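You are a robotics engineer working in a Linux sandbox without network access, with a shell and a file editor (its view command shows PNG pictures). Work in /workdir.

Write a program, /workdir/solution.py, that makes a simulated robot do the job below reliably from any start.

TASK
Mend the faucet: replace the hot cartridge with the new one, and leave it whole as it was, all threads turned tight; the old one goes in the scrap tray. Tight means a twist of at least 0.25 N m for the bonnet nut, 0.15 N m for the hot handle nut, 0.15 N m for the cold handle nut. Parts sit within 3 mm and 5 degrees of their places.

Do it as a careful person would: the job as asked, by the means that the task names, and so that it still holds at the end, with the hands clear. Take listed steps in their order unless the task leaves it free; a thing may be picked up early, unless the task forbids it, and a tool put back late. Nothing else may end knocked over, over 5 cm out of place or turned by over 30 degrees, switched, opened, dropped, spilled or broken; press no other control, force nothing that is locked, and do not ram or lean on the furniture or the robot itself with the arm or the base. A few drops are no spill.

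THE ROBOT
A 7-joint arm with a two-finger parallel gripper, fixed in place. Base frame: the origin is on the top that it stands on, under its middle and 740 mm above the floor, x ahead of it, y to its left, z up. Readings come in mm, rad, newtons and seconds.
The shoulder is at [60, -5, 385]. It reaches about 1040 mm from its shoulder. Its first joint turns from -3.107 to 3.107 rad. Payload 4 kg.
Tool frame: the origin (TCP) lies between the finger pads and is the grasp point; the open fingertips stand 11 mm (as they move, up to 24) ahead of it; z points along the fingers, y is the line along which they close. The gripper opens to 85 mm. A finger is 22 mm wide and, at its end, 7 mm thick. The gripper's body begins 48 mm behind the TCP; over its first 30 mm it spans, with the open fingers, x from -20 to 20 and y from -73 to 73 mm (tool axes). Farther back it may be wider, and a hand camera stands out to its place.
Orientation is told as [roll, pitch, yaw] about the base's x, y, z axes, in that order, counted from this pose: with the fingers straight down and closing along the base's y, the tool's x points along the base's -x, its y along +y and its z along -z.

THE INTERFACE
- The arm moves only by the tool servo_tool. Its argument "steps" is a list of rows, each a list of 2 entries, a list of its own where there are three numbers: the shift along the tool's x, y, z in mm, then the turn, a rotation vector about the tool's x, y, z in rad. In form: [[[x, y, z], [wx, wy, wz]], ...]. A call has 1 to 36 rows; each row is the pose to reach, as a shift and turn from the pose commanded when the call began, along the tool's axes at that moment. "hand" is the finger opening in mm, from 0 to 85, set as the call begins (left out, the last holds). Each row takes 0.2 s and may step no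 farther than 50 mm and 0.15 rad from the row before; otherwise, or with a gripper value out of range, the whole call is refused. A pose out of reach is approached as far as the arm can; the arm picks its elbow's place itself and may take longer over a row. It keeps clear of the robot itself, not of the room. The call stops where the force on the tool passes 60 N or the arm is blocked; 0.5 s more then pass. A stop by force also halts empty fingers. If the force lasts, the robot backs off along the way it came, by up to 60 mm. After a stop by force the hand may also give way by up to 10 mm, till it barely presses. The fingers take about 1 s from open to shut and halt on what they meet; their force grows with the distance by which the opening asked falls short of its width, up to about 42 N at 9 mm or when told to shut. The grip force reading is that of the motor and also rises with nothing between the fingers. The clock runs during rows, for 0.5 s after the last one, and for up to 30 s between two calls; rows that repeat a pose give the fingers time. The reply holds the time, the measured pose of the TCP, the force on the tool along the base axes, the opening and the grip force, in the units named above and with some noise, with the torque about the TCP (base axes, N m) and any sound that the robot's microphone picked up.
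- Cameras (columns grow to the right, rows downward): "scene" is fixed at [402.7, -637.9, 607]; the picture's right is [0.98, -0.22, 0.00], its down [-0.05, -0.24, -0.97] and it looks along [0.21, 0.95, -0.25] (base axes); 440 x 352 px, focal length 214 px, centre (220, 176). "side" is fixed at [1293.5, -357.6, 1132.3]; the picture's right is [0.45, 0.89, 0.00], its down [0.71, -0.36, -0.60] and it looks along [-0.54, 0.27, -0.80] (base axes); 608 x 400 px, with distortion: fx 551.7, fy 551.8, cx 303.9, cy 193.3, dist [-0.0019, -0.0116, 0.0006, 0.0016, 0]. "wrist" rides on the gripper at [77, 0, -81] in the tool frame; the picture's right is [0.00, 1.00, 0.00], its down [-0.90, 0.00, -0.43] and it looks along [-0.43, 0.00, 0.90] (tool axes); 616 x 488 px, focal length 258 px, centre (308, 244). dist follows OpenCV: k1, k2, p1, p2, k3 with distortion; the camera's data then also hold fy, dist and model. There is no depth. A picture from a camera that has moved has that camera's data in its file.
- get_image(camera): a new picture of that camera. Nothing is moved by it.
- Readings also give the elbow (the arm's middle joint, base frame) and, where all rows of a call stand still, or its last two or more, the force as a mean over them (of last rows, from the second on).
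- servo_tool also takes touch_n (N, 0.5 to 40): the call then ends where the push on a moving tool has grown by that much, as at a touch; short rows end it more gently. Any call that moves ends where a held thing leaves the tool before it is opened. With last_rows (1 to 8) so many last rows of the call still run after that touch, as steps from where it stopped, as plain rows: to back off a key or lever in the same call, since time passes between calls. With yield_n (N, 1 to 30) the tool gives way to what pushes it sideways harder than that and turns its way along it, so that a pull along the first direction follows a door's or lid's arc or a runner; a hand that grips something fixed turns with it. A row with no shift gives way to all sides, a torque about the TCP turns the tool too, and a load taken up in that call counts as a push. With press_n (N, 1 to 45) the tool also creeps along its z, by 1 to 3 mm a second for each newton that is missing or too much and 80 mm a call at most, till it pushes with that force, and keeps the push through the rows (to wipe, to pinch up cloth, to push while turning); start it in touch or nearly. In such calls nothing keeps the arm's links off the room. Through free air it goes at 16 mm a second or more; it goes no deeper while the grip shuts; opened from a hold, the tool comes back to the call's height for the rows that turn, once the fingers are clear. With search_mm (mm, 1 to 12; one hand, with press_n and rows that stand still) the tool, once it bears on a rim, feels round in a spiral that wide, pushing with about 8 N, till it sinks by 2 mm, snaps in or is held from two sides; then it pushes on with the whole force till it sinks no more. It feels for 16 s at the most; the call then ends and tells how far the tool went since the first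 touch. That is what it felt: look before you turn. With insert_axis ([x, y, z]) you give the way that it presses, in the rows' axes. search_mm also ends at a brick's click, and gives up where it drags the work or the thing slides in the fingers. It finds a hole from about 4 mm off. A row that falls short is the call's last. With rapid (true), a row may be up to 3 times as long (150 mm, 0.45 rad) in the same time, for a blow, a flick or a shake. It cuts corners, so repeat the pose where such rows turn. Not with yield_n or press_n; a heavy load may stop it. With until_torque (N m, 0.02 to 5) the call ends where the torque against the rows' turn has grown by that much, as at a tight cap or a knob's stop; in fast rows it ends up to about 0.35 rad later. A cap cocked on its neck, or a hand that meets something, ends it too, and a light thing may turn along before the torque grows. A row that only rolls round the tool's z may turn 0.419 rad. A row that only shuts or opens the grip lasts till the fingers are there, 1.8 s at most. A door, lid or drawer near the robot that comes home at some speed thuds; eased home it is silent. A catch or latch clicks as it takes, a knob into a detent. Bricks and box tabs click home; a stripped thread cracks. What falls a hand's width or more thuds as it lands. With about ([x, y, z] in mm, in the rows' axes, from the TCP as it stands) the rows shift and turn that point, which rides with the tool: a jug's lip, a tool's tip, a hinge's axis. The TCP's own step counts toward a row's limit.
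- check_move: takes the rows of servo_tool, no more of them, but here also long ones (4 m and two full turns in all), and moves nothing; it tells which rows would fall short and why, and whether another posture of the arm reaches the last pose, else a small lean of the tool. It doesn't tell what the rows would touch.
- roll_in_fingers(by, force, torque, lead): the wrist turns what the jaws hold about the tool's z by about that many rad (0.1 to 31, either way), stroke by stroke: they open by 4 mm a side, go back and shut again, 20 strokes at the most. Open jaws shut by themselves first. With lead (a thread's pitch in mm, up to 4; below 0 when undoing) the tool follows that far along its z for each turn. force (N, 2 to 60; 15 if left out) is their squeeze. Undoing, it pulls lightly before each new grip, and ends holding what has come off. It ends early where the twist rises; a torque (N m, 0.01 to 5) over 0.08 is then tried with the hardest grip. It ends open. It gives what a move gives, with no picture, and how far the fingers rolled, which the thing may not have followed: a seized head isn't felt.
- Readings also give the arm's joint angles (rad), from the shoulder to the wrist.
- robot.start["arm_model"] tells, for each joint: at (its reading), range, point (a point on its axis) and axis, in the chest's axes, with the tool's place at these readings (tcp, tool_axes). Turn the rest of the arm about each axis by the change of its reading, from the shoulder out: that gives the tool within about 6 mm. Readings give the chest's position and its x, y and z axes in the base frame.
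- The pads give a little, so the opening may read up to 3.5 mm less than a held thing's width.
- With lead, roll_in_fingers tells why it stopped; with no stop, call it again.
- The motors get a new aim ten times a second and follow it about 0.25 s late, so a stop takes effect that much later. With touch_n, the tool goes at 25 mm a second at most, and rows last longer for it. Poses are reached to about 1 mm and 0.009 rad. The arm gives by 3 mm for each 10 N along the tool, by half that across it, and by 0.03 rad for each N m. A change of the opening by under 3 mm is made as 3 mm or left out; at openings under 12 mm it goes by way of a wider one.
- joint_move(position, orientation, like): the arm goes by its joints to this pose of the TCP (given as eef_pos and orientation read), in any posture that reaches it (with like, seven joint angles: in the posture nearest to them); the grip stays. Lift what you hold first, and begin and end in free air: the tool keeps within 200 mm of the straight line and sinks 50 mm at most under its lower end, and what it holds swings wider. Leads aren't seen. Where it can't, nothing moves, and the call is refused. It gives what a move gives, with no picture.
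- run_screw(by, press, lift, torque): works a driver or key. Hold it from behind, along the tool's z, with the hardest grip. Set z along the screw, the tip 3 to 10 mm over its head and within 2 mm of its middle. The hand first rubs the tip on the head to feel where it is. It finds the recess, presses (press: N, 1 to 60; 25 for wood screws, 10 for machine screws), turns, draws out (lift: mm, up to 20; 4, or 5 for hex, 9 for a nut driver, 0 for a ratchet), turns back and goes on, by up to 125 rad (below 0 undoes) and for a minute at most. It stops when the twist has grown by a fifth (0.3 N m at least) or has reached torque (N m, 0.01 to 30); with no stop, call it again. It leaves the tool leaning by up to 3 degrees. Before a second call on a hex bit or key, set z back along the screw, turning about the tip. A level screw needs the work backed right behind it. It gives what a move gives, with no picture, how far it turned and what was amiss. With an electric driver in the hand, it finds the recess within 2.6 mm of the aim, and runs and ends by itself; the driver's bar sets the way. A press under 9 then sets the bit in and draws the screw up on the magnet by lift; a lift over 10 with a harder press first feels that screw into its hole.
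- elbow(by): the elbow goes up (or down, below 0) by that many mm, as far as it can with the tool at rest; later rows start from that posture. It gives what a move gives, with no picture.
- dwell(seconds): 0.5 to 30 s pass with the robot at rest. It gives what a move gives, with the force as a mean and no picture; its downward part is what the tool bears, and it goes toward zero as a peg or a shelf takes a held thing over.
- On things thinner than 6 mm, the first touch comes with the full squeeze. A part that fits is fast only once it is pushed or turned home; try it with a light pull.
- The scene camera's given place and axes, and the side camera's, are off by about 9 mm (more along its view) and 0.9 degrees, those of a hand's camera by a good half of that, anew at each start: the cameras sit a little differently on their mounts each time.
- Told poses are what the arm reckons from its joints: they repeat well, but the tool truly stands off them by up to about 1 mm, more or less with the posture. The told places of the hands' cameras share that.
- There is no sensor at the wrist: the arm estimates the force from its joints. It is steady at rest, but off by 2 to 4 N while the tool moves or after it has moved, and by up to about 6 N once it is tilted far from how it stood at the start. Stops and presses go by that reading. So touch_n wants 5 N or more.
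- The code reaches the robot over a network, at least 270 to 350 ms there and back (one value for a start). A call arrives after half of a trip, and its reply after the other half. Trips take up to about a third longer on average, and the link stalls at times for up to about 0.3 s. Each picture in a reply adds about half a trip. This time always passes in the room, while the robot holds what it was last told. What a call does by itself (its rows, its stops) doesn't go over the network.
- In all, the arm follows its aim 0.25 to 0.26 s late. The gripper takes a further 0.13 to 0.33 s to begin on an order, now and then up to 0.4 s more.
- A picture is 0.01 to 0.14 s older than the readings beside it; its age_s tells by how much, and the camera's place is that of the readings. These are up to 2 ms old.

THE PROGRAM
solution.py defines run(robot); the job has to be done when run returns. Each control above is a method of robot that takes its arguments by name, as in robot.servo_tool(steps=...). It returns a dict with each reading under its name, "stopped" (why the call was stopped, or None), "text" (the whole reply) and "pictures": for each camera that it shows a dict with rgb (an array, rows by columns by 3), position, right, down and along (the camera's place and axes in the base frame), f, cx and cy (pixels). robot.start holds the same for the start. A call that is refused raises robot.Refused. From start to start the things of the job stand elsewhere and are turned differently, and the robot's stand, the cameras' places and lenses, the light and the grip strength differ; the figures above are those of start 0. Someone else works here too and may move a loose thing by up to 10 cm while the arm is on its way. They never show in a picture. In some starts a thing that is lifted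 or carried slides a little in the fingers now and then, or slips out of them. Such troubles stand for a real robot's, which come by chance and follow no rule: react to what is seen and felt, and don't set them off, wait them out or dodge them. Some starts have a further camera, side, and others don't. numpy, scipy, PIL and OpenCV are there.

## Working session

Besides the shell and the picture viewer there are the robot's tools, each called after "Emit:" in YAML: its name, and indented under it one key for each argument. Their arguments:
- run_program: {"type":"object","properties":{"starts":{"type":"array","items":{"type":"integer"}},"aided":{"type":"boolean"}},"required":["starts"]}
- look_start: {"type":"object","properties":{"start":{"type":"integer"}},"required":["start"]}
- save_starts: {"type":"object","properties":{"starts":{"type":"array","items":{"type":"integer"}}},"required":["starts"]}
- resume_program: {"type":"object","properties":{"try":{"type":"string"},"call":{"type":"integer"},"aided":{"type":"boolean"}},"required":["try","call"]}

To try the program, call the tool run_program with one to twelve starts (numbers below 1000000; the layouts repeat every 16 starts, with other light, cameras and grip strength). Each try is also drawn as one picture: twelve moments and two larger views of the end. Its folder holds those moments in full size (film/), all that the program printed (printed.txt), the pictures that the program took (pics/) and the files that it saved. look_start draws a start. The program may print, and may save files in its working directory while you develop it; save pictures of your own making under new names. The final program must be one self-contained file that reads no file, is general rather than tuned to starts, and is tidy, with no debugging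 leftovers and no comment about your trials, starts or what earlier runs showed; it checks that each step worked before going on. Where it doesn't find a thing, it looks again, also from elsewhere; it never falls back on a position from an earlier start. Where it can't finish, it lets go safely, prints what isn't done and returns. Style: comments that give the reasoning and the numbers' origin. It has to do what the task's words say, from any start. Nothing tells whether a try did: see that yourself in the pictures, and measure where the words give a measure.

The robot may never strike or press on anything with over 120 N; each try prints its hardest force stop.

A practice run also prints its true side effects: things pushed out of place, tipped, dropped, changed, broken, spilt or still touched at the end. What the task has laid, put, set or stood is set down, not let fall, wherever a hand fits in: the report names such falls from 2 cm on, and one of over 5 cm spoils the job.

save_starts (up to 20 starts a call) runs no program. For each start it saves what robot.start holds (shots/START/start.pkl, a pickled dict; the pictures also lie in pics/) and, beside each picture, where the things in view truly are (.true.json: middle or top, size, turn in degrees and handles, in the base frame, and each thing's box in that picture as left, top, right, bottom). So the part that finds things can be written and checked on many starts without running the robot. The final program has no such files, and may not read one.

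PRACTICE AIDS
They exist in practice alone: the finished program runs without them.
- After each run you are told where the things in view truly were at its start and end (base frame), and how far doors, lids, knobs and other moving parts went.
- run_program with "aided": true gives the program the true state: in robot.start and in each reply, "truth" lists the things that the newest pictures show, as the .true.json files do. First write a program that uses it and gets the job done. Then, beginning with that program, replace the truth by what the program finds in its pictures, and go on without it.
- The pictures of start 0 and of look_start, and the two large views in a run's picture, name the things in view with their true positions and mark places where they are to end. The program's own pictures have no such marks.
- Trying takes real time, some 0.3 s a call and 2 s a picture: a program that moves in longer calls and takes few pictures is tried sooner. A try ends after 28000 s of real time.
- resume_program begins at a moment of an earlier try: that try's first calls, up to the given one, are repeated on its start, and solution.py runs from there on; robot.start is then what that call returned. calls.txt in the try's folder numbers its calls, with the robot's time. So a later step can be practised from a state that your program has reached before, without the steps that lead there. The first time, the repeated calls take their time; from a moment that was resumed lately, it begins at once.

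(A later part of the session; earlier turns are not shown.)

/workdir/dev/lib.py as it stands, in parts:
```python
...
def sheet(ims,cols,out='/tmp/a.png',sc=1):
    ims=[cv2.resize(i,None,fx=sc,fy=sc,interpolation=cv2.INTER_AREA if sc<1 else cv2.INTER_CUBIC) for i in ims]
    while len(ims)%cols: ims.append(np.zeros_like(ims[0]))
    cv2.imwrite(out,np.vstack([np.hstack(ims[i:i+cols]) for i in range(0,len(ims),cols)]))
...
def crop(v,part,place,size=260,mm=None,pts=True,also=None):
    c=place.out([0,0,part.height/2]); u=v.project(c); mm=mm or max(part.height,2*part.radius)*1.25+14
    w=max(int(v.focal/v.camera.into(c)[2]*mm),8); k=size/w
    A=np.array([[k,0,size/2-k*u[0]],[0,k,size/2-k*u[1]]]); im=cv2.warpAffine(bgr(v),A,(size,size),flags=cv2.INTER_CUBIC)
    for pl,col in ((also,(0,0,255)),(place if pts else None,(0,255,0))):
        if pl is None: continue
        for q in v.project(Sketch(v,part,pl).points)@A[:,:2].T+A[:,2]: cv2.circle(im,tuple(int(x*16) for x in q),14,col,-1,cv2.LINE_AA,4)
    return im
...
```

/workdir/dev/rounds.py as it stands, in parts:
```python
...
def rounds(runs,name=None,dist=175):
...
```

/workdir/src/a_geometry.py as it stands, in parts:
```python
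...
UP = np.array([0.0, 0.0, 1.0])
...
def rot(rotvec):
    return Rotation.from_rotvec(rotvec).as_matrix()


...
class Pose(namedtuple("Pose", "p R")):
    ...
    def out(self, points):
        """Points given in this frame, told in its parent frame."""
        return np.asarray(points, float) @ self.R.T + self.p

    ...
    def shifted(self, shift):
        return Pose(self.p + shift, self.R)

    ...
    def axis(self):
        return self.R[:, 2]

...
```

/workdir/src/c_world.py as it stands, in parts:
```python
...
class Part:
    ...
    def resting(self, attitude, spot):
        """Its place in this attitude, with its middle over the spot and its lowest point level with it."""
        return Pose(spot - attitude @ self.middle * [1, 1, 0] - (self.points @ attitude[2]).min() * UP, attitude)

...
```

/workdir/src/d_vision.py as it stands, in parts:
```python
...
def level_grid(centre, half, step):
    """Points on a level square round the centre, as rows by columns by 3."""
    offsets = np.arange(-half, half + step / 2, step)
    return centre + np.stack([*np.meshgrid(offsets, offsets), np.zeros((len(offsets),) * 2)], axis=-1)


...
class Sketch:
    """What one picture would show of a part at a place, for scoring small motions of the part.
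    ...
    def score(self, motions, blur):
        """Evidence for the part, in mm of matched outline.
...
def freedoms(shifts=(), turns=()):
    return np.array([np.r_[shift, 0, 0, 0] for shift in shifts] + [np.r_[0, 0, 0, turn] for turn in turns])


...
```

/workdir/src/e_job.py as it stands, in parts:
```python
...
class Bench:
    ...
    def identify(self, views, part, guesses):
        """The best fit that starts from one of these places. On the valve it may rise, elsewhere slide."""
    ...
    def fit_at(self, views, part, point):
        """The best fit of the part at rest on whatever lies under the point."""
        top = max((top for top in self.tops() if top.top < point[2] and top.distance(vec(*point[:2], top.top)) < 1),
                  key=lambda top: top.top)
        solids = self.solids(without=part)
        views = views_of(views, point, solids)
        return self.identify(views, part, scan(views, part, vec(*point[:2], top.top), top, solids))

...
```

```bash
cd /workdir; sed -n 431,860p src/e_job.py
```

```text
        if fit.score < EVIDENCE * min(part.size, 28) or fit.agreement < 1.2 * MATCH:
            return False
        overturned = part.spoke and shows_underside(views, fit.place)
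        bench.places[part] = fit.place @ Pose(2 * part.middle, rot([np.pi, 0, 0])) if overturned else fit.place
        # It may have pushed others aside.
        for other in bench.neighbours(part):
            fit = bench.refit(views, other)
            if fit.agreement > 1.4 * MATCH and fit.shown > 0.5:
                bench.places[other] = fit.place
        return True

    def find_in(self, views, part, tried):
        """Examines the two likeliest places of the part in these pictures, apart from those tried before."""
        def new(point):
            return all(np.linalg.norm(point - other) > 30 for other in tried)

        bench = self.bench
        fits = [bench.fit_at(views, part, point) for point in list(filter(new, bench.suspects(views, part)))[:5]]
        for fit in sorted(fits + [bench.fit_on_valve(views, part)], key=lambda fit: -fit.score)[:2]:
            if fit.score > HINT and new(fit.place.out(part.middle)):
                if self.examine(part, fit.place):
                    return True
                tried.append(fit.place.out(part.middle))
        return False

    def search(self, part, near):
        """Looks for a lost part round this point, then over the rest of the table."""
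        bench, tried = self.bench, []
        bench.places.pop(part, None)
        grid = bench.faucet.out(list(product(np.arange(-300, 601, 200), (bench.table_edge + 60, 90, 250), [0])))
        room = np.min([solid.distance(grid) for solid in bench.solids() if solid.top > 100], axis=0)
        grid = grid[(np.linalg.norm(grid, axis=1) < 900) & (room > 30)]
        for centre in [near * [1, 1, 0], *sorted(grid, key=lambda point: np.linalg.norm(point - near))]:
            views = self.look_round(centre, 290)
            if views and self.find_in(views, part, tried):
                return
        raise Failure(f"the {part.name} was not found")

    def relocate(self, part):
        place = self.bench.places[part]
        if not self.examine(part, place):
            self.search(part, place.out(part.middle))

    def track(self, part):
        """Notes where the part is now; True if one picture from here showed it within 20 mm of its noted place."""
        place, fit = self.bench.places[part], self.bench.refit([self.look()], part)
        if fit.shown < 0.3:
            return True
        if fit.agreement > MATCH:
            self.bench.places[part] = fit.place
        else:
            self.search(part, place.out(part.middle))
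        return fit.agreement > MATCH

    # -- taking and leaving

    def hover(self, pose, grip):
        self.arm.grip(grip.opening)
        self.travel(pulled_into_reach(pose.backed(grip.way_in)))

    def go_round(self, pose, grip):
        """From above the part to the pose, with the open fingers round it."""
        self.arm.settle(pulled_into_reach(pose.backed(grip.way_in - 4)))
        if self.arm.feel(pose, 8, 4):
            raise Mishap("the fingers met something on their way to it")

    def close_on(self, width):
        self.arm.grip(0)
        if abs(self.arm.opening - width) > 5:
            raise Mishap(f"the fingers closed to {self.arm.opening:.0f} mm, not to {width:.0f}")

    def carry(self, grip, rest):
        self.grip, self.rest, self.arm.loaded = grip, rest, True
        del self.bench.places[grip.part]

    def let_go(self, place):
        grip, self.grip, self.arm.loaded = self.grip, None, False
        self.bench.places[grip.part] = place
        self.arm.grip(grip.opening)
        self.back_off(grip.way_in)

    def back_off(self, distance):
        goal = pulled_into_reach(self.arm.aim.backed(distance))
        self.arm.line(goal, 10)
        if np.linalg.norm(self.arm.pose.p - goal.p) > 2:
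            self.arm.settle(goal)

    def rake(self, part):
        """Draws a part some way out of its corner with the shut fingers."""
        place = self.bench.places[part]
        for pose, stroke, gain in self.bench.ways_to_rake(part, place):
            if self.manages(pose):
                self.arm.grip(0)
                self.travel(pose.raised(40))
                self.arm.feel(pose.raised(-1), 8)
                self.arm.feel(self.arm.aim.shifted(stroke), 20, 4)
                self.bench.places[part] = place.shifted(gain)
                return self.back_off(30)
        raise Failure(f"the hand cannot get at the {part.name}")

    def make_room(self, part):
        """Moves the nearest neighbour that can be gripped, or else the part itself."""
        for other in self.bench.neighbours(part):
            if other is not OLD and any(self.bench.plans(other, self.bench.places[other])):
                self.take(other)
                return self.park()
        self.rake(part)

    def approach(self, part, suits):
        """Comes to rest just over the part, wherever it has got to, and returns the plan for taking it."""
        places, plan = self.bench.places, True
        for _ in range(10):
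            self.part = part
            # A fallen part is taken at a lean, from where the camera sees it too flatly to place it.
            if places[part].tilt > STANDING or not plan:
                self.relocate(part)
            plans = [(plan for plan in self.bench.plans(part, places[part]) if self.manages(plan.pose, plan.grip)) for _ in range(2)]
            plan = next(chain(filter(suits, plans[0]), plans[1]), None)
            if plan is None:
                self.make_room(part)
                continue
            self.hover(plan.pose, plan.grip)
            if self.bench.on_valve(places[part]) or places[part].tilt > STANDING:
                return plan
            before = places[part].out(part.points)
            if self.track(part) and np.linalg.norm(places[part].out(part.points) - before, axis=1).max() < 5:
                return plan._replace(pose=places[part] @ plan.grip.held.inverse())
        raise Mishap("it was never where it had been seen")

    def take(self, part, suits=bool):
        """Picks the part up as it lies; True if it is then held upright and squarely."""
        place = self.bench.places[part]
        if self.bench.on_valve(place) and part.lead:
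            self.unscrew(part)
            self.lift_off()
            return True
        plan = self.approach(part, suits)
        self.go_round(plan.pose, plan.grip)
        self.close_on(plan.grip.width)
        # The pads have brought the part to their middle; a picture tells where it sits along them.
        tool, place = self.arm.pose, self.bench.places[part]
        place = place.shifted(-tool.into(place.out(part.middle))[1] * tool.R[:, 1])
        if not self.bench.on_valve(place) and place.tilt < STANDING:
            free = freedoms([2 * np.cross(tool.R[:, 1], UP)], [0.08 * UP] if part.spoke else [])
            fit = refine([self.look()], part, place, free)
            place = fit.place if fit.agreement > MATCH else place
        self.carry(plan.grip._replace(held=tool.inverse() @ place), rot(swing(place.axis, plan.rest[:, 2])) @ place.R)
        self.lift_off()
        return plan.direct and place.tilt < STANDING

    def lift_off(self):
        start, place = self.arm.aim, self.arm.aim @ self.grip.held
        if not self.bench.on_valve(place):
            return self.arm.glide(self.bench.way_out(start, self.grip))
        # Carefully at first: the cartridge's seals hold it for 15 mm, and a cover has little play on the stem.
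        rise = max(self.entry(self.grip.part) + 14 - place.p[2], 0)
        if not self.arm.shove(min(rise, 18), 45):
            self.let_go(place)
            raise Mishap("it sticks on the valve")
        self.arm.line(leaned_into_reach(start.raised(rise)), 8)

    @staticmethod
    def entry(part):
        """The height that its foot passes as it leaves the valve: the stem's top, or the bore's."""
        return STEM_TOP if part in COVERS else BORE_TOP

    def set_down(self, pose):
        """Lowers the held part until it bears, however it sits in the fingers, and lets go."""
        self.travel(pulled_into_reach(pose.raised(SLIDE + 5)))
        self.arm.settle(pulled_into_reach(pose.raised(SLIDE)))
        if not self.arm.feel(leaned_into_reach(pose.raised(-16))):
            raise Mishap("it did not come to rest where it should")
        self.let_go((self.arm.pose @ self.grip.held).raised(pose.p[2] - self.arm.pose.p[2]))

    def first_manageable(self, poses, grip):
        return next((pose for pose in islice(poses, 60) if self.manages(pose, grip)), None)

    def park(self):
        """Sets the held part down on the table, turned as planned or else as it is, and notes its place."""
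        part = self.grip.part
        for rest in (self.rest, (self.arm.aim @ self.grip.held).R):
            pose = self.first_manageable(self.bench.parkings(self.grip, rest, self.arm.aim.p), self.grip)
            if pose:
                self.set_down(pose)
                # What was set down at a lean may tip or roll, and the camera sees it too flatly from there.
                return self.track(part) if pose.axis[2] < -0.98 else self.relocate(part)
        raise Failure(f"there is no room on the table for the {part.name}")

    # -- the threads

    def on_thread(self, part, place, roll):
        return grip_on(part, place, facing(place.p, roll))

    def regrip(self, part, roll, raised):
        """Lets the threaded part be, rolls the wrist back and grips it again."""
        self.arm.grip(part.width + 9)
        self.arm.stroke(self.arm.roll - roll)
        self.arm.settle(self.on_thread(part, self.bench.seats[part].raised(raised), roll)[0])
        self.close_on(part.width)

    def unscrew(self, part):
        """Turns until the thread is run out and a light pull lifts the part."""
        seat = self.bench.seats[part]
        pose, grip = self.on_thread(part, seat, -STROKE_ROLL)
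        self.hover(pose.raised(self.bench.places[part].p[2] - seat.p[2]), grip)
        self.go_round(pose, grip)
        self.close_on(part.width)
        for turned in 2 * STROKE_ROLL * np.arange(1, 12):
            self.arm.stroke(-2 * STROKE_ROLL, part.lead)
            raised, pose = part.lead * min(turned / TURN, THREAD_TURNS), self.arm.aim
            if turned > THREAD_TURNS * TURN:
                if not self.arm.feel(leaned_into_reach(pose.raised(6)), 8, 1.5):
                    place = seat.raised(raised).spun(turned, seat.p)
                    return self.carry(grip._replace(held=pose.inverse() @ place), place.R)
                self.arm.line(pose)
            self.regrip(part, -STROKE_ROLL, raised)
        raise Failure(f"the {part.name} does not come off")

    def screw_on(self, part):
        """Quick strokes to just short of the seat; the rest is left to the twist."""
        left = (THREAD_TURNS - 0.15) * TURN
        while True:
            angle = min(self.arm.roll + STROKE_ROLL, left)
            self.arm.stroke(angle, part.lead)
            left -= angle
            if left < 0.01:
                return
            self.regrip(part, STROKE_ROLL, part.lead * left / TURN)

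    def twist_home(self, part, place, angle):
        """Tightens until the nut twice running stands more than its twist; less more if the pads slip."""
        stood = 0
        for margin in (1.6, 1.6, 1.6, 1.2, 1.2, 1.2):
            pose, grip = self.on_thread(part, place, 1.0)
            self.arm.grip(part.width + 9)
            self.arm.stroke(self.arm.roll - 1.0)
            self.arm.settle(pose)
            stood = stood + 1 if self.arm.twist(angle, margin * part.tight, part.lead) else 0
            if stood == 2:
                break
        self.back_off(grip.way_in)
        if stood < 2:
            raise Mishap("it did not get tight")

    # -- putting on

    def check_grip(self):
        """A slide along the pads shows as a shift up or down the picture; a still part's fit keeps to 0.4 mm."""
        view, place = self.look(), self.arm.pose @ self.grip.held
        fit = refine([view], self.grip.part, place, freedoms([4 * view.tool.R[:, 0]]))
        if fit.agreement < MATCH or np.linalg.norm(fit.place.p - place.p) > 1.2:
            raise Mishap("it has slid in the fingers")

    def put_on(self, part):
        """Lowers the held part over the stem, or into the valve, until it bears."""
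        place = self.bench.seats[part].raised(part.lead * THREAD_TURNS)
        rise = self.entry(part) - place.p[2]
        self.travel(leaned_into_reach(self.bench.stances(self.grip, place)[0][0].raised(rise + SLIDE)))
        self.check_grip()
        pose, _ = self.bench.stances(self.grip, place)[0]
        self.arm.settle(leaned_into_reach(pose.raised(rise + 6)))
        # The cartridge bears on its seals 15 mm before it is home.
        early = 18 if part is NEW else 2
        for _ in range(4):
            self.arm.feel(leaned_into_reach(pose.raised(-6)), 6, 2.5)
            if self.arm.pose.p[2] < pose.p[2] + early:
                return
            # The fits are under 1 mm, so it may have caught on an edge: feel round for the hole, then centre again.
            self.arm.find_hole()
            self.arm.follow([leaned_into_reach(pose.raised(self.arm.pose.p[2] - pose.p[2] + 1.5))])
        if self.arm.pose.p[2] > pose.p[2] + early + 4:
            raise Mishap("it did not go on")

    def check_stem(self):
        """Touches the stem with the shut fingers; their height then tells whether the cartridge is home."""
        self.arm.grip(0)
        self.arm.feel(leaned_into_reach(self.arm.aim.backed(-35)))
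        top = self.arm.pose.out([0, 0, tip_lead(0)])[2]
        self.back_off(20)
        if abs(top - STEM_TOP) > 2.5:
            raise Mishap(f"its stem ends {top - STEM_TOP:.1f} mm from where it should")

    def check_seat(self, part):
        """The part is on the stem, so one picture tells its height."""
        seat = self.bench.seats[part]
        fit = self.bench.identify([self.look()], part, [seat])
        if fit.agreement < MATCH or abs(fit.place.p[2] - seat.p[2]) > 2.5 or abs(wrap(fit.place.yaw - seat.yaw)) > 0.06:
            raise Mishap("it does not sit in its place")

    # -- the steps

    def take_off(self, part):
        while self.bench.places[part].out(part.points)[:, 2].min() > TRAY_RIM:
            self.take(part)
            self.park()

    def scrap(self, part):
        bench = self.bench
        if not bench.in_tray(part):
            self.take(part, lambda plan: self.first_manageable(bench.tray_stances(plan.grip, plan.rest), plan.grip))
            self.set_down(self.over_tray())
            self.track(part)
        if not bench.in_tray(part):
            raise Mishap("it did not stay in the tray")

    def over_tray(self):
        """Carries the part to the tray, wherever that has got to, and returns the pose that sets it down there."""
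        bench, before = self.bench, None
        for _ in range(5):
            pose = self.first_manageable(bench.tray_stances(self.grip, self.rest), self.grip)
            if pose is None:
                raise Mishap("this grip does not reach into the tray")
            if before and np.linalg.norm(bench.tray.p - before.p) < 8:
                return pose
            before = bench.tray
            self.find_tray([self.look_from(pulled_into_reach(pose.raised(70)))], before.p, 130)
        raise Mishap("the tray was not where it had been seen")

    def take_squarely(self, part):
        """A part that has fallen or stands in a corner is first set up on a free spot."""
        def turns(rest):
            return abs(rest[2, 2] - place.R[2, 2]) > 0.5

        def suits(plan):
            return not turns(plan.rest) or self.first_manageable(self.bench.parkings(plan.grip, plan.rest, plan.pose.p), plan.grip)

        for _ in range(8):
            place = self.bench.places[part]
            if self.take(part, suits):
                return
            if not turns(self.rest):
                self.bench.bad_spots.append(self.arm.aim.p)
            self.park()
        raise Failure(f"the {part.name} could not be set upright")

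    def fit(self, part):
        self.take_squarely(part)
        self.put_on(part)
        if part.lead:
            self.grip, self.arm.loaded = None, False
            self.bench.places[part] = self.bench.seats[part]
            self.screw_on(part)
            self.twist_home(part, self.bench.seats[part], 4.0)
        else:
            if part is NEW:
                self.arm.shove(-30, 35)
            self.let_go(self.bench.seats[part])
        if part is NEW:
            self.check_stem()
        else:
            self.check_seat(part)

    def check_cold(self):
        """The cold nut was not undone, but it has to be tight as well."""
        place = self.bench.faucet @ upright([VALVE_SPACING, 0, NUT.seat])
        pose, grip = self.on_thread(NUT, place, 1.0)
        self.hover(pose, grip)
        self.go_round(pose, grip)
        self.twist_home(NUT, place, 0.4)

    def free_hand(self):
        """Parks what is still held and backs away from what is not; True if a part was parked."""
        self.arm.loaded = bool(self.grip) and self.arm.opening > 3
        if self.arm.loaded:
            self.lift_off()
            self.park()
            return True
        self.grip = None
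        self.arm.grip(min(self.arm.opening + 20, 85))
        self.back_off(45)
        return False

    def persist(self, step, *parts):
        """Runs a step; after a mishap it frees the hand, finds the step's part again and starts over."""
        self.part = parts[0] if parts else None
        for attempt in range(12):
            try:
                if attempt:
                    # A part that has fallen needs a moment to come to rest.
                    self.arm.wait(2)
                    near = self.arm.pose.p
                    if not self.free_hand() and self.part:
                        self.search(self.part, near)
                return step(*parts)
            except Mishap as mishap:
                print(f"{' '.join(part.name for part in parts) or 'cold handle nut'}: {mishap}")
        raise Failure("twelve attempts went wrong")

    def steps(self):
        """The job: what each step is called, the step, and its part."""
        return ([(f"taking off the {part.name}", self.take_off, part) for part in COVERS]
                + [("scrapping the old cartridge", self.scrap, OLD)]
                + [(f"fitting the {part.name}", self.fit, part) for part in (NEW,) + COVERS[::-1]]
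                + [("checking the cold handle nut", self.check_cold)])

    def stand_clear(self):
        """Leaves the hand empty and high. What cannot be parked is lowered until it bears before it is let go."""
        with suppress(Failure):
            if self.grip:
                self.free_hand()
        self.arm.loaded = False
        if self.grip:
            self.arm.feel(self.arm.aim.raised(-self.arm.aim.p[2]))
        self.arm.grip(min(self.arm.opening + 20, 85))
        back = pulled_into_reach(self.arm.aim.backed(40))
        self.arm.follow(straight(self.arm.aim, back, 10) + straight(back, pulled_into_reach(back.raised(max(HIGH - back.p[2], 0))), 20))


def run(robot):
    job = Job(robot)
    to_do = job.steps()
    try:
        job.survey(job.find_faucet())
        while to_do:
            job.persist(*to_do[0][1:])
            to_do.pop(0)
        print("The faucet is mended.")
    except (Failure, robot.Refused) as problem:
        print(f"Stopped: {problem}. Not done: {', '.join(name for name, *_ in to_do)}.")
    job.stand_clear()
```

```bash
cd /workdir; cat dev/lib.py dev/rounds.py dev/dev.py dev/t8.py dev/mk.sh dev/sub.py dev/py dev/tail.py
```

```text
import sys,pickle,glob,os
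sys.path.insert(0,'/workdir/dev')
for _f in sorted(glob.glob('/workdir/src/*.py')): exec(compile(open(_f).read(),_f,'exec'))
IDENT=Pose(np.zeros(3),np.eye(3))
def load(run):
    d=pickle.load(open(f'/workdir/runs/{run}/log.pkl','rb')); last=None; out=[]
    M=Pose(*d['mount']) if 'mount' in d else IDENT
    for e in d['log']:
        if 'eef_pos' in e: last=e
        if 'pic' in e and last is not None:
            e['last']=last; out.append(e)
    return (Pose(*d['faucet']) if 'faucet' in d else None),M,out
def tool_of(e): return Pose(np.array(e['eef_pos'],float),Rotation.from_euler('xyz',e['orientation']).as_matrix()@FINGERS_DOWN)
def view_of(e,M):
    p=dict(e['pic']); p['rgb']=cv2.imdecode(p['png'],1); return View(p,tool_of(e['last']),e['last']['opening'],M)
def bgr(v): return np.ascontiguousarray(v.rgb[...,::-1]).astype(np.uint8)
def draw(im,v,pts,c=(0,255,0),r=1,k=1):
    for u in v.project(np.reshape(pts,(-1,3))):
        if np.isfinite(u).all() and abs(u).max()<3000: cv2.circle(im,tuple(int(x*16) for x in (u+.5)*k-.5),int(r*16),c,-1,cv2.LINE_AA,4)
def sheet(ims,cols,out='/tmp/a.png',sc=1):
    ims=[cv2.resize(i,None,fx=sc,fy=sc,interpolation=cv2.INTER_AREA if sc<1 else cv2.INTER_CUBIC) for i in ims]
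    while len(ims)%cols: ims.append(np.zeros_like(ims[0]))
    cv2.imwrite(out,np.vstack([np.hstack(ims[i:i+cols]) for i in range(0,len(ims),cols)]))
PARTS={p.name:p for p in (NUT,HANDLE,BELL,BONNET,OLD,NEW)}
TNAME={'handle nut':'hot handle nut','old cartridge':'hot cartridge'}
def crop(v,part,place,size=260,mm=None,pts=True,also=None):
    c=place.out([0,0,part.height/2]); u=v.project(c); mm=mm or max(part.height,2*part.radius)*1.25+14
    w=max(int(v.focal/v.camera.into(c)[2]*mm),8); k=size/w
    A=np.array([[k,0,size/2-k*u[0]],[0,k,size/2-k*u[1]]]); im=cv2.warpAffine(bgr(v),A,(size,size),flags=cv2.INTER_CUBIC)
    for pl,col in ((also,(0,0,255)),(place if pts else None,(0,255,0))):
        if pl is None: continue
        for q in v.project(Sketch(v,part,pl).points)@A[:,:2].T+A[:,2]: cv2.circle(im,tuple(int(x*16) for x in q),14,col,-1,cv2.LINE_AA,4)
    return im
def truth_of(e,part,near):
    c=[t for t in e.get('truth') or [] if t['name']==TNAME.get(part.name,part.name)]
    return min(c,key=lambda t:np.linalg.norm(np.array(t['centre'])-near)) if c else None
def bench_of(run,e=None):
    d=pickle.load(open(f'/workdir/runs/{run}/log.pkl','rb')); b=Bench(Pose(*d['faucet']))
    b.tray=d['tray'] and Pose(*d['tray']); b.leaflet=d['leaflet'] and Pose(*d['leaflet']); b.table_edge=d['edge']
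    b.seats[HANDLE]=b.places[HANDLE]=Pose(*d['handle'])
    if e is not None and e.get('places'): b.places={PARTS[k]:Pose(*v) for k,v in e['places'].items()}
    return b
exec(open('/workdir/dev/lib.py').read())
def rounds(runs,name=None,dist=175):
    for run in runs:
        try: F,M,E=load(run)
        except Exception: continue
        for i,e in enumerate(E):
            if 'round' in e and e['round'][2]==dist and (name is None or e['round'][0]==name):
                part=PARTS[e['round'][0]]; es=[x for x in E[max(i-2,0):i+1] if x['n']>e['n']-12]
                b=bench_of(run,e); b.places.pop(part,None)
                ts=[t for t in (truth_of(x,part,e['round'][1]) for x in es) if t]
                yield run,e['n'],part,b,[view_of(x,M) for x in es],np.array(e['round'][1]),(ts[-1] if ts else None)
def allruns(lo=21): return [os.path.basename(d) for d in sorted(glob.glob('/workdir/runs/*')) if int(os.path.basename(d)[:3])>=lo]
NAMES={NUT:'hot handle nut',HANDLE:'cross handle',BELL:'trim bell',BONNET:'bonnet nut',OLD:'hot cartridge',NEW:'new cartridge'}
import time as _time
VERBOSE=False
def r1(x): return np.round(np.asarray(x,float),1).tolist()
LAST=[None]
_refine=refine
def refine(views,part,*a,**k):
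    LAST[0]=_refine(views,part,*a,**k); return LAST[0]
class LogBench(Bench):
    def identify(self,views,part,guesses):
        LAST[0]=fit=super().identify(views,part,guesses)
        if fit.place: LOG[-1].setdefault('fits',[]).append((part.name,len(views),tuple(fit.place),*fit[1:]))
        self.last=fit
        return fit
    def loosen(self,*a):
        self.loose=super().loosen(*a); return self.loose
Bench=LogBench
class Dev(Job):
    def __init__(self,robot):
        super().__init__(robot); JOB.append(self)
    def truth(self,part,near):
        c=[t for t in self.arm.robot.truth or [] if t['name']==NAMES[part]]
        return min(c,key=lambda t:np.linalg.norm(np.array(t['centre'])-near)) if c else None
    def say(self,tag,part,place,always=False,extra=''):
        mid=place.out(part.middle); t=self.truth(part,mid); tilt=round(np.degrees(place.tilt))
        LOG[-1].setdefault('notes',[]).append((tag,part.name,tuple(place),extra))
        if t is None:
            if always: print(' ',self.arm.robot.n,tag,part.name,np.round(mid).tolist(),'t',tilt,extra)
        elif always or VERBOSE or np.linalg.norm(t['centre']-mid)>2.5 or abs(t['tilt']-tilt)>3:
            print(' ',self.arm.robot.n,tag,part.name,'off',np.round(t['centre']-mid).tolist(),'t',t['tilt'],'vs',tilt,extra)
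    def look(self):
        v=super().look()
        LOG[-1].update(places={p.name:tuple(x) for p,x in self.bench.places.items()} if self.bench else {},
                       grip=(self.grip.part.name,tuple(self.grip.held),self.grip.width) if self.grip else None)
        return v
    def look_round(self,point,distance):
        views=super().look_round(point,distance); LOG[-1]['round']=(self.lost.name,point,distance); return views
    lost=NEW
    def search(self,part,near):
        self.lost=part; super().search(part,near)
    def track(self,part):
        n=self.arm.robot.n; ok=super().track(part); f=self.bench.last
        if ok: self.say('track',part,self.bench.places[part],f.agreement<0.33,f'{f.agreement:.2f} shown {f.shown:.2f}')
        else: print(' ',n+1,'TRACK LOST',part.name,[round(float(x),2) for x in LOG[n]['fits'][0][3:]])
        return ok
    def examine(self,part,guess):
        self.lost=part; self.bench.loose=None; ok=super().examine(part,guess); f=self.bench.loose or self.bench.last
        self.say('examine' if ok else 'EXAMINE NO',part,self.bench.places.get(part,f.place or guess),not ok or f.agreement<0.33,f'{f.agreement:.2f} {f.score:.0f}')
        return ok
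    def put_on(self,part):
        super().put_on(part)
        gap=(self.arm.pose@self.grip.held).p[2]-part.seat-part.lead*4-15*(part is NEW)
        if abs(gap)>2: print(' ',self.arm.robot.n,'on',part.name,round(gap,1))
    def check_grip(self):
        try: super().check_grip()
        finally:
            place=self.arm.pose@self.grip.held; d=(LAST[0].place.p-place.p)@self.arm.pose.R[:,0]
            self.say('in hand',self.grip.part,place,abs(d)>0.7 or LAST[0].agreement<0.3,f'moved {d:.1f} {LAST[0].agreement:.2f}')
    def rake(self,part):
        place=self.bench.places[part]; t=self.truth(part,place.p); super().rake(part)
        if t:
            g=self.bench.places[part].p-place.p; u=self.truth(part,place.p); d=np.array(u['centre'])-t['centre'] if u else np.zeros(3)
            print(' ',self.arm.robot.n,'rake',part.name,t['tilt'],'want',round(np.linalg.norm(g)),'gain',round(d@unit(g)),'of',round(np.linalg.norm(d)))
    def make_room(self,part):
        print(' ',self.arm.robot.n,'make room',part.name,np.round(self.bench.faucet.into(self.bench.places[part].out(part.middle))).tolist()); super().make_room(part)
    def park(self):
        t0=(self.arm.aim@self.grip.held).tilt
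        if t0>0.2: print(' ',self.arm.robot.n,'park',self.grip.part.name,round(np.degrees(t0)),'->',round(np.degrees(Pose(0,self.rest).tilt)))
        super().park()
JOB=[]; _run=run; Job=Dev
def run(robot):
    try: _run(Logged(robot))
    finally:
        print('calls',JOB[-1].arm.robot.n,'cpu',round(_time.process_time())); dump(JOB[-1])
class Exerciser(Dev):
    """drops parts on purpose and stands them up again"""
    def __init__(self,robot):
        super().__init__(robot)
        self.rng=np.random.default_rng(int(abs(robot.start['eef_pos'][0])*10)+SEED)
    dead=set()
    def cycle(self,part):
        if part not in self.bench.places or part in self.dead: return
        self.todrop=True; t0=self.arm.reply['time']; n0=self.arm.robot.n
        try: self.persist(self.exercise,part)
        except Failure as f:
            print(' ',self.arm.robot.n,'FAILED',part.name,f); self.free_hand(); self.dead.add(part)
        print('   cycle',n0,part.name,round(self.arm.reply['time']-t0),'s')
    def exercise(self,part):
        self.take_squarely(part)
        if self.todrop:
            self.todrop=False; self.torake=1
            for _ in range(200):
                spot=self.bench.faucet.out([self.rng.uniform(-200,330),self.rng.uniform(*YS),self.rng.uniform(*HIGHS)])
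                pose=Pose(spot,facing(spot,self.rng.uniform(-1,1),self.rng.uniform(*LEAN)))
                if in_reach(pose) and 330<stretch(spot)<640 and clearance(self.bench.solids()+[TABLE],[pose],np.vstack([self.grip.body,hand_points(80)]))>15: break
            self.travel(pose)
            self.arm.loaded=False; self.arm.grip(self.arm.opening+15); self.arm.line(self.arm.aim.raised(30)); self.arm.grip(0); self.arm.loaded=True
            raise Mishap('test drop')
        t=self.truth(part,self.arm.aim.p)
        if t and t['tilt']>5: print('   WRONG WAY UP',t['tilt'])
        self.park()
    def persist(self,step,*parts):
        if step==self.cycle: return step(*parts)
        return super().persist(step,*parts)
    def search(self,part,near):
        self.budget=4; super().search(part,near)
    def find_in(self,views,part,tried):
        if super().find_in(views,part,tried): return True
        self.budget=getattr(self,'budget',9)-1
        if self.budget<=0: raise Failure('search budget '+str(self.truth(part,self.arm.aim.p)))
        return False
    def steps(self):
        return super().steps()[:4]+[('x',self.cycle,PARTS_[k]) for k in ORDER]
PARTS_=dict(n=NUT,h=HANDLE,b=BELL,o=BONNET,c=NEW)
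SEED=1; ORDER='hnocbhnocb'; LEAN=(0.2,0.9); HIGHS=(70,140); YS=(-30,130)
Job=Exerciser
#!/bin/sh
cd /workdir && cat src/*.py dev/log.py dev/dev.py dev/$1.py > solution.py && python3 -m py_compile solution.py && echo built $1
def sub(path, old, new, count=1):
    path='/workdir/src/'+{'a':'a_geometry','b':'b_arm','c':'c_world','d':'d_vision','e':'e_job'}[path]+'.py' if len(path)==1 else path
    s=open(path).read()
    assert old in s, (path, old[:70])
    open(path,'w').write(s.replace(old,new,count))
def between(path, first, last, new):
    path='/workdir/src/'+{'a':'a_geometry','b':'b_arm','c':'c_world','d':'d_vision','e':'e_job'}[path]+'.py' if len(path)==1 else path
    s=open(path).read(); a=s.index(first); b=s.index(last,a) if last else len(s)
    open(path,'w').write(s[:a]+new+s[b:])
#!/bin/sh
# runs python code from stdin with lib loaded
cd /workdir && rm -f /tmp/a.png && (echo "exec(open('/workdir/dev/lib.py').read())"; cat) > /tmp/_s.py && python3 /tmp/_s.py "$@"
import sys,pickle,numpy as np
# tail.py run from to [truth name]
L=pickle.load(open(f'/workdir/runs/{sys.argv[1]}/log.pkl','rb'))['log']
a,b=int(sys.argv[2]),int(sys.argv[3]); name=sys.argv[4] if len(sys.argv)>4 else None
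if a<0: a+=len(L)+1; b=len(L)
for e in L[a-1:b]:
    t=[(t['centre'],t['tilt'],t['yaw']) for t in e.get('truth') or [] if t['name']==name]
    if 'eef_pos' in e and len(t)>1: t=[min(t,key=lambda x:np.linalg.norm(np.array(x[0][:2])-e['eef_pos'][:2]))]
    st=[s for s in e['stack'] if s not in('servo','follow','glide','<lambda>','carry','picture')][:2]
    if 'eef_pos' in e: print(e['n'],e['time'],'/'.join(st),e['rows'],e['args'] or '',e['eef_pos'],'F',e['contact_force'],'Tz',e['wrist_torque'][2],'o',e['opening'],*t,(e['stopped'] or '')[:110],e.get('sound',''))
    else: print(e['n'],'pic',e['tag'],*t)
```

```bash
cd /workdir; ls runs | tail -30 | tr '\n' ' '; cat > /tmp/x.py <<'E'
exec(open('/workdir/dev/rounds.py').read())
import time
for run,n,part,b,views,point,t in rounds(['033_start0'],'bonnet nut'):
    if t is None: continue
    t0=time.time()
    fit=b.fit_at(views,part,point)
    if fit.place is None: print(n,'none'); continue
    mid=fit.place.out(part.middle)
    print(n,len(views),'truth',t['centre'],t['tilt'],t['yaw'],'| fit',np.round(mid-t['centre']),round(np.degrees(fit.place.tilt)),round(np.degrees(np.arctan2(*fit.place.axis[1::-1]))),'%.0f %.2f %.2f'%fit[1:],'pt',np.round(point-t['centre']),'%.1fs'%(time.time()-t0))
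E
python3 /tmp/x.py
```

```text
022_start11 022_start4 022_start9 023_start4 024_start4 025_start11 025_start4 026_start20 026_start36 026_start4 027_start4 028_start13 028_start20 028_start4 029_start12 029_start2 030_start48 030_start49 030_start51 030_start53 030_start54 030_start55 030_start56 030_start62 030_start63 031_start0 031_start12 032_start0 033_start0 033_start12 367 3 truth [492.0, 105.0, 15.0] 180 93.0 | fit [ 1.  0. -0.] 180 0 494 0.71 0.96 pt [ 1.  0. -0.] 0.9s
373 3 truth [492.0, 105.0, 15.0] 180 93.0 | fit [ 1.  0. -0.] 180 0 489 0.71 0.96 pt [ 1.  0. -0.] 0.9s
414 3 truth [468.0, 195.0, 20.0] 90 -75.0 | fit [-2.  2. -6.] 0 0 211 0.30 1.00 pt [ 3. -7. -1.] 0.9s
857 3 truth [450.0, 280.0, 19.0] 90 83.0 | fit [-1.  1. -4.] 0 0 223 0.33 0.99 pt [-1. -3.  0.] 0.8s
879 3 truth [451.0, 274.0, 20.0] 90 105.0 | fit [-4.  5. -1.] 90 -75 249 0.46 1.00 pt [-1.  1. -6.] 0.8s
885 3 truth [451.0, 274.0, 20.0] 90 105.0 | fit [-4. 11. -1.] 90 105 231 0.45 1.00 pt [-4.  5. -1.] 0.8s
906 3 truth [450.0, 269.0, 20.0] 90 104.0 | fit [-1.  1. -6.] 0 0 208 0.32 1.00 pt [-1.  0. -6.] 0.8s
927 3 truth [451.0, 259.0, 20.0] 90 105.0 | fit [-1.  2. -1.] 90 -80 212 0.35 1.00 pt [-0. -0. -6.] 0.9s
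933 3 truth [451.0, 259.0, 20.0] 90 105.0 | fit [-1.  2. -1.] 90 -79 214 0.36 1.00 pt [-1.  2. -1.] 0.9s
956 3 truth [450.0, 254.0, 20.0] 90 101.0 | fit [-0.  2. -1.] 90 -82 215 0.35 1.00 pt [-1.  1. -6.] 0.9s
962 3 truth [450.0, 254.0, 20.0] 90 101.0 | fit [-1.  2. -1.] 90 -79 206 0.34 1.00 pt [-0.  2. -1.] 0.9s
985 3 truth [448.0, 255.0, 19.0] 90 102.0 | fit [-1.  1. -4.] 0 0 217 0.31 1.00 pt [-0. -0. -4.] 0.9s
1006 3 truth [451.0, 249.0, 19.0] 90 134.0 | fit [-3. -0.  0.] 90 133 221 0.37 1.00 pt [-1. -1. -4.] 0.9s
1012 3 truth [451.0, 249.0, 19.0] 90 134.0 | fit [-2. -0. -4.] 0 0 212 0.30 1.00 pt [-3. -0.  0.] 0.9s
1024 3 truth [451.0, 249.0, 19.0] 90 134.0 | fit [-3. -0.  0.] 90 134 206 0.35 1.00 pt [-1. -2.  0.] 0.9s
1044 3 truth [449.0, 251.0, 19.0] 90 134.0 | fit [-3.  0.  0.] 90 133 214 0.36 1.00 pt [-1. -0. -4.] 0.9s
1050 3 truth [449.0, 251.0, 19.0] 90 134.0 | fit [-3.  0.  0.] 90 136 209 0.36 1.00 pt [-3.  0.  0.] 0.9s
1070 3 truth [447.0, 253.0, 19.0] 90 136.0 | fit [-3.  0.  0.] 90 137 215 0.38 1.00 pt [-1. -2.  0.] 0.9s
1076 3 truth [447.0, 253.0, 19.0] 90 136.0 | fit [-3.  1.  0.] 90 139 217 0.37 1.00 pt [-3.  0.  0.] 0.9s
1096 3 truth [445.0, 255.0, 19.0] 90 139.0 | fit [-3. -0.  0.] 90 139 257 0.39 1.00 pt [-1. -3.  0.] 0.9s
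1102 3 truth [445.0, 255.0, 19.0] 90 139.0 | fit [-3. -0.  0.] 90 140 216 0.37 1.00 pt [-3. -0.  0.] 0.9s
1122 3 truth [442.0, 256.0, 19.0] 90 140.0 | fit [-3. -0.  0.] 90 140 244 0.37 1.00 pt [-0. -2.  0.] 1.0s
1128 3 truth [442.0, 256.0, 19.0] 90 140.0 | fit [-2.  0.  0.] 90 140 215 0.36 1.00 pt [-3. -0.  0.] 0.9s
1148 3 truth [441.0, 255.0, 19.0] 90 140.0 | fit [-3. -0.  0.] 90 140 243 0.37 1.00 pt [-1. -3.  0.] 0.9s
1154 3 truth [441.0, 255.0, 19.0] 90 140.0 | fit [-3. -1.  0.] 90 140 207 0.35 1.00 pt [-3. -0.  0.] 0.9s
```

```bash
cd /workdir; cat > /tmp/x.py <<'E'
exec(open('/workdir/dev/rounds.py').read())
ims=[]
for run,n,part,b,views,point,t in rounds(['033_start0'],'bonnet nut'):
    if n not in (414,857,927,1044): continue
    fit=b.fit_at(views,part,point)
    for v in views: ims.append(crop(v,part,fit.place,size=250,pts=False,mm=70))
    for v in views: ims.append(crop(v,part,fit.place,size=250,mm=70))
    for yaw in (t['yaw'],t['yaw']+180):
        R=rot(np.radians(yaw)*UP)@rot([0,np.pi/2,0]); pl=part.resting(R,np.array(t['centre'])*[1,1,0])
        f=b.identify(views,part,[pl]); print(n,yaw,np.round(f.place.out(part.middle)-t['centre'],1),'%.0f %.2f'%f[1:3])
sheet(ims,6)
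E
rm -f /tmp/a.png; python3 /tmp/x.py
```

```text
414 -75.0 [-1.4  1.8 -1. ] 205 0.37
414 105.0 [-2.   1.6 -1. ] 177 0.33
857 83.0 [-0.2  2.5  0. ] 213 0.39
857 263.0 [0.5 1.2 0. ] 176 0.33
927 105.0 [-1.   1.5 -1. ] 204 0.34
927 285.0 [-0.6  1.7 -1. ] 212 0.35
1044 134.0 [-3.   0.2  0. ] 214 0.36
1044 314.0 [-0.6 -1.6  0. ] 195 0.34
```

View /tmp/a.png

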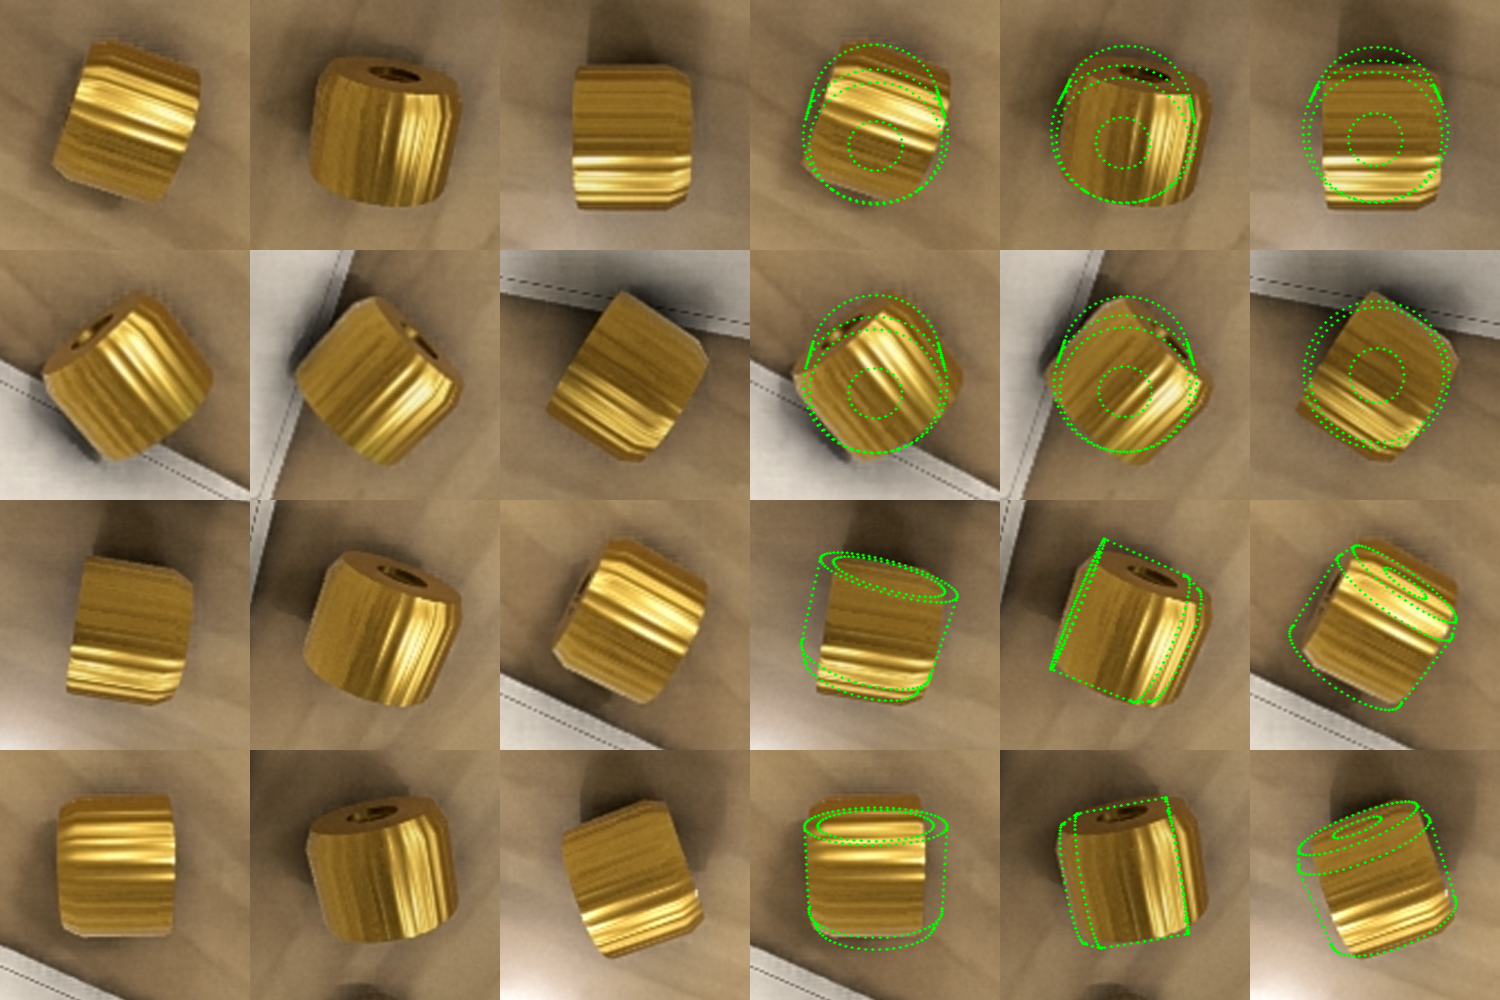

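```bash
cd /workdir; cat > /tmp/x.py <<'E'
exec(open('/workdir/dev/rounds.py').read())
for run,n,part,b,views,point,t in rounds(['033_start0'],'bonnet nut'):
    if n not in (414,857,927,1044): continue
    solids=b.solids(without=part); spot=point*[1,1,0]
    shifts = level_grid(np.zeros(3), 12 + 3 * (part.size // 5), 3.0).reshape(-1, 3)
    out=[]
    for A in part.attitudes:
        place=part.resting(A,spot)
        sc=sum(Sketch(view, part, place, spacing=4).score(freedoms(shifts), 1.5) for view in views)
        f=b.identify(views,part,[place.shifted(shifts[sc.argmax()])])
        out.append((round(sc.max()),round(f.score),round(f.agreement,2),round(np.degrees(f.place.tilt)),round(np.degrees(np.arctan2(*f.place.axis[1::-1]))),np.round(f.place.out(part.middle)-t['centre']).tolist()))
    print(n,t['yaw'])
    for o in sorted(out,key=lambda o:-o[1])[:7]: print('  ',o, 'rank',sorted([-x[0] for x in out]).index(-o[0]))
E
python3 /tmp/x.py
```

```text
414 -75.0
   (93, 251, np.float64(0.44), 90, 15, [0.0, 0.0, -1.0]) rank 13
   (155, 251, np.float64(0.44), 90, 15, [0.0, 0.0, -1.0]) rank 8
   (71, 251, np.float64(0.44), 90, 15, [0.0, 0.0, -1.0]) rank 14
   (259, 211, np.float64(0.3), 0, 0, [-2.0, 2.0, -6.0]) rank 0
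   (214, 205, np.float64(0.37), 90, -79, [-1.0, 2.0, -1.0]) rank 3
   (230, 205, np.float64(0.37), 90, -79, [-1.0, 2.0, -1.0]) rank 2
   (161, 205, np.float64(0.36), 90, -73, [-3.0, 1.0, -1.0]) rank 6
857 83.0
   (138, 251, np.float64(0.42), 90, -8, [1.0, -0.0, 0.0]) rank 12
   (148, 251, np.float64(0.42), 90, -7, [1.0, -0.0, 0.0]) rank 7
   (63, 226, np.float64(0.39), 90, -5, [1.0, -0.0, 0.0]) rank 19
   (211, 225, np.float64(0.4), 90, 80, [-1.0, 3.0, 0.0]) rank 5
   (263, 223, np.float64(0.33), 0, 0, [-1.0, 1.0, -4.0]) rank 0
   (214, 209, np.float64(0.4), 90, -97, [-1.0, 3.0, 0.0]) rank 4
   (81, 206, np.float64(0.36), 90, -11, [1.0, -0.0, 0.0]) rank 15
927 105.0
   (118, 266, np.float64(0.43), 90, 14, [0.0, 0.0, -1.0]) rank 10
   (172, 266, np.float64(0.43), 90, 14, [0.0, 0.0, -1.0]) rank 6
   (74, 246, np.float64(0.43), 90, 15, [1.0, 0.0, -1.0]) rank 15
   (208, 213, np.float64(0.35), 90, -80, [-1.0, 2.0, -1.0]) rank 4
   (233, 212, np.float64(0.35), 90, -80, [-1.0, 2.0, -1.0]) rank 2
   (258, 211, np.float64(0.31), 0, 0, [-1.0, 1.0, -6.0]) rank 0
   (199, 203, np.float64(0.34), 90, 101, [-1.0, 1.0, -1.0]) rank 5
1044 134.0
   (121, 263, np.float64(0.45), 90, 43, [0.0, 1.0, 0.0]) rank 12
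   (122, 262, np.float64(0.45), 90, 43, [0.0, 1.0, 0.0]) rank 11
   (124, 229, np.float64(0.36), 90, 140, [-2.0, 0.0, 0.0]) rank 9
   (124, 223, np.float64(0.35), 90, -40, [-3.0, -1.0, 0.0]) rank 9
   (132, 220, np.float64(0.36), 90, -136, [0.0, 0.0, 0.0]) rank 8
   (121, 219, np.float64(0.36), 90, -136, [0.0, 0.0, 0.0]) rank 12
   (62, 215, np.float64(0.42), 90, 41, [0.0, 0.0, 0.0]) rank 15
```

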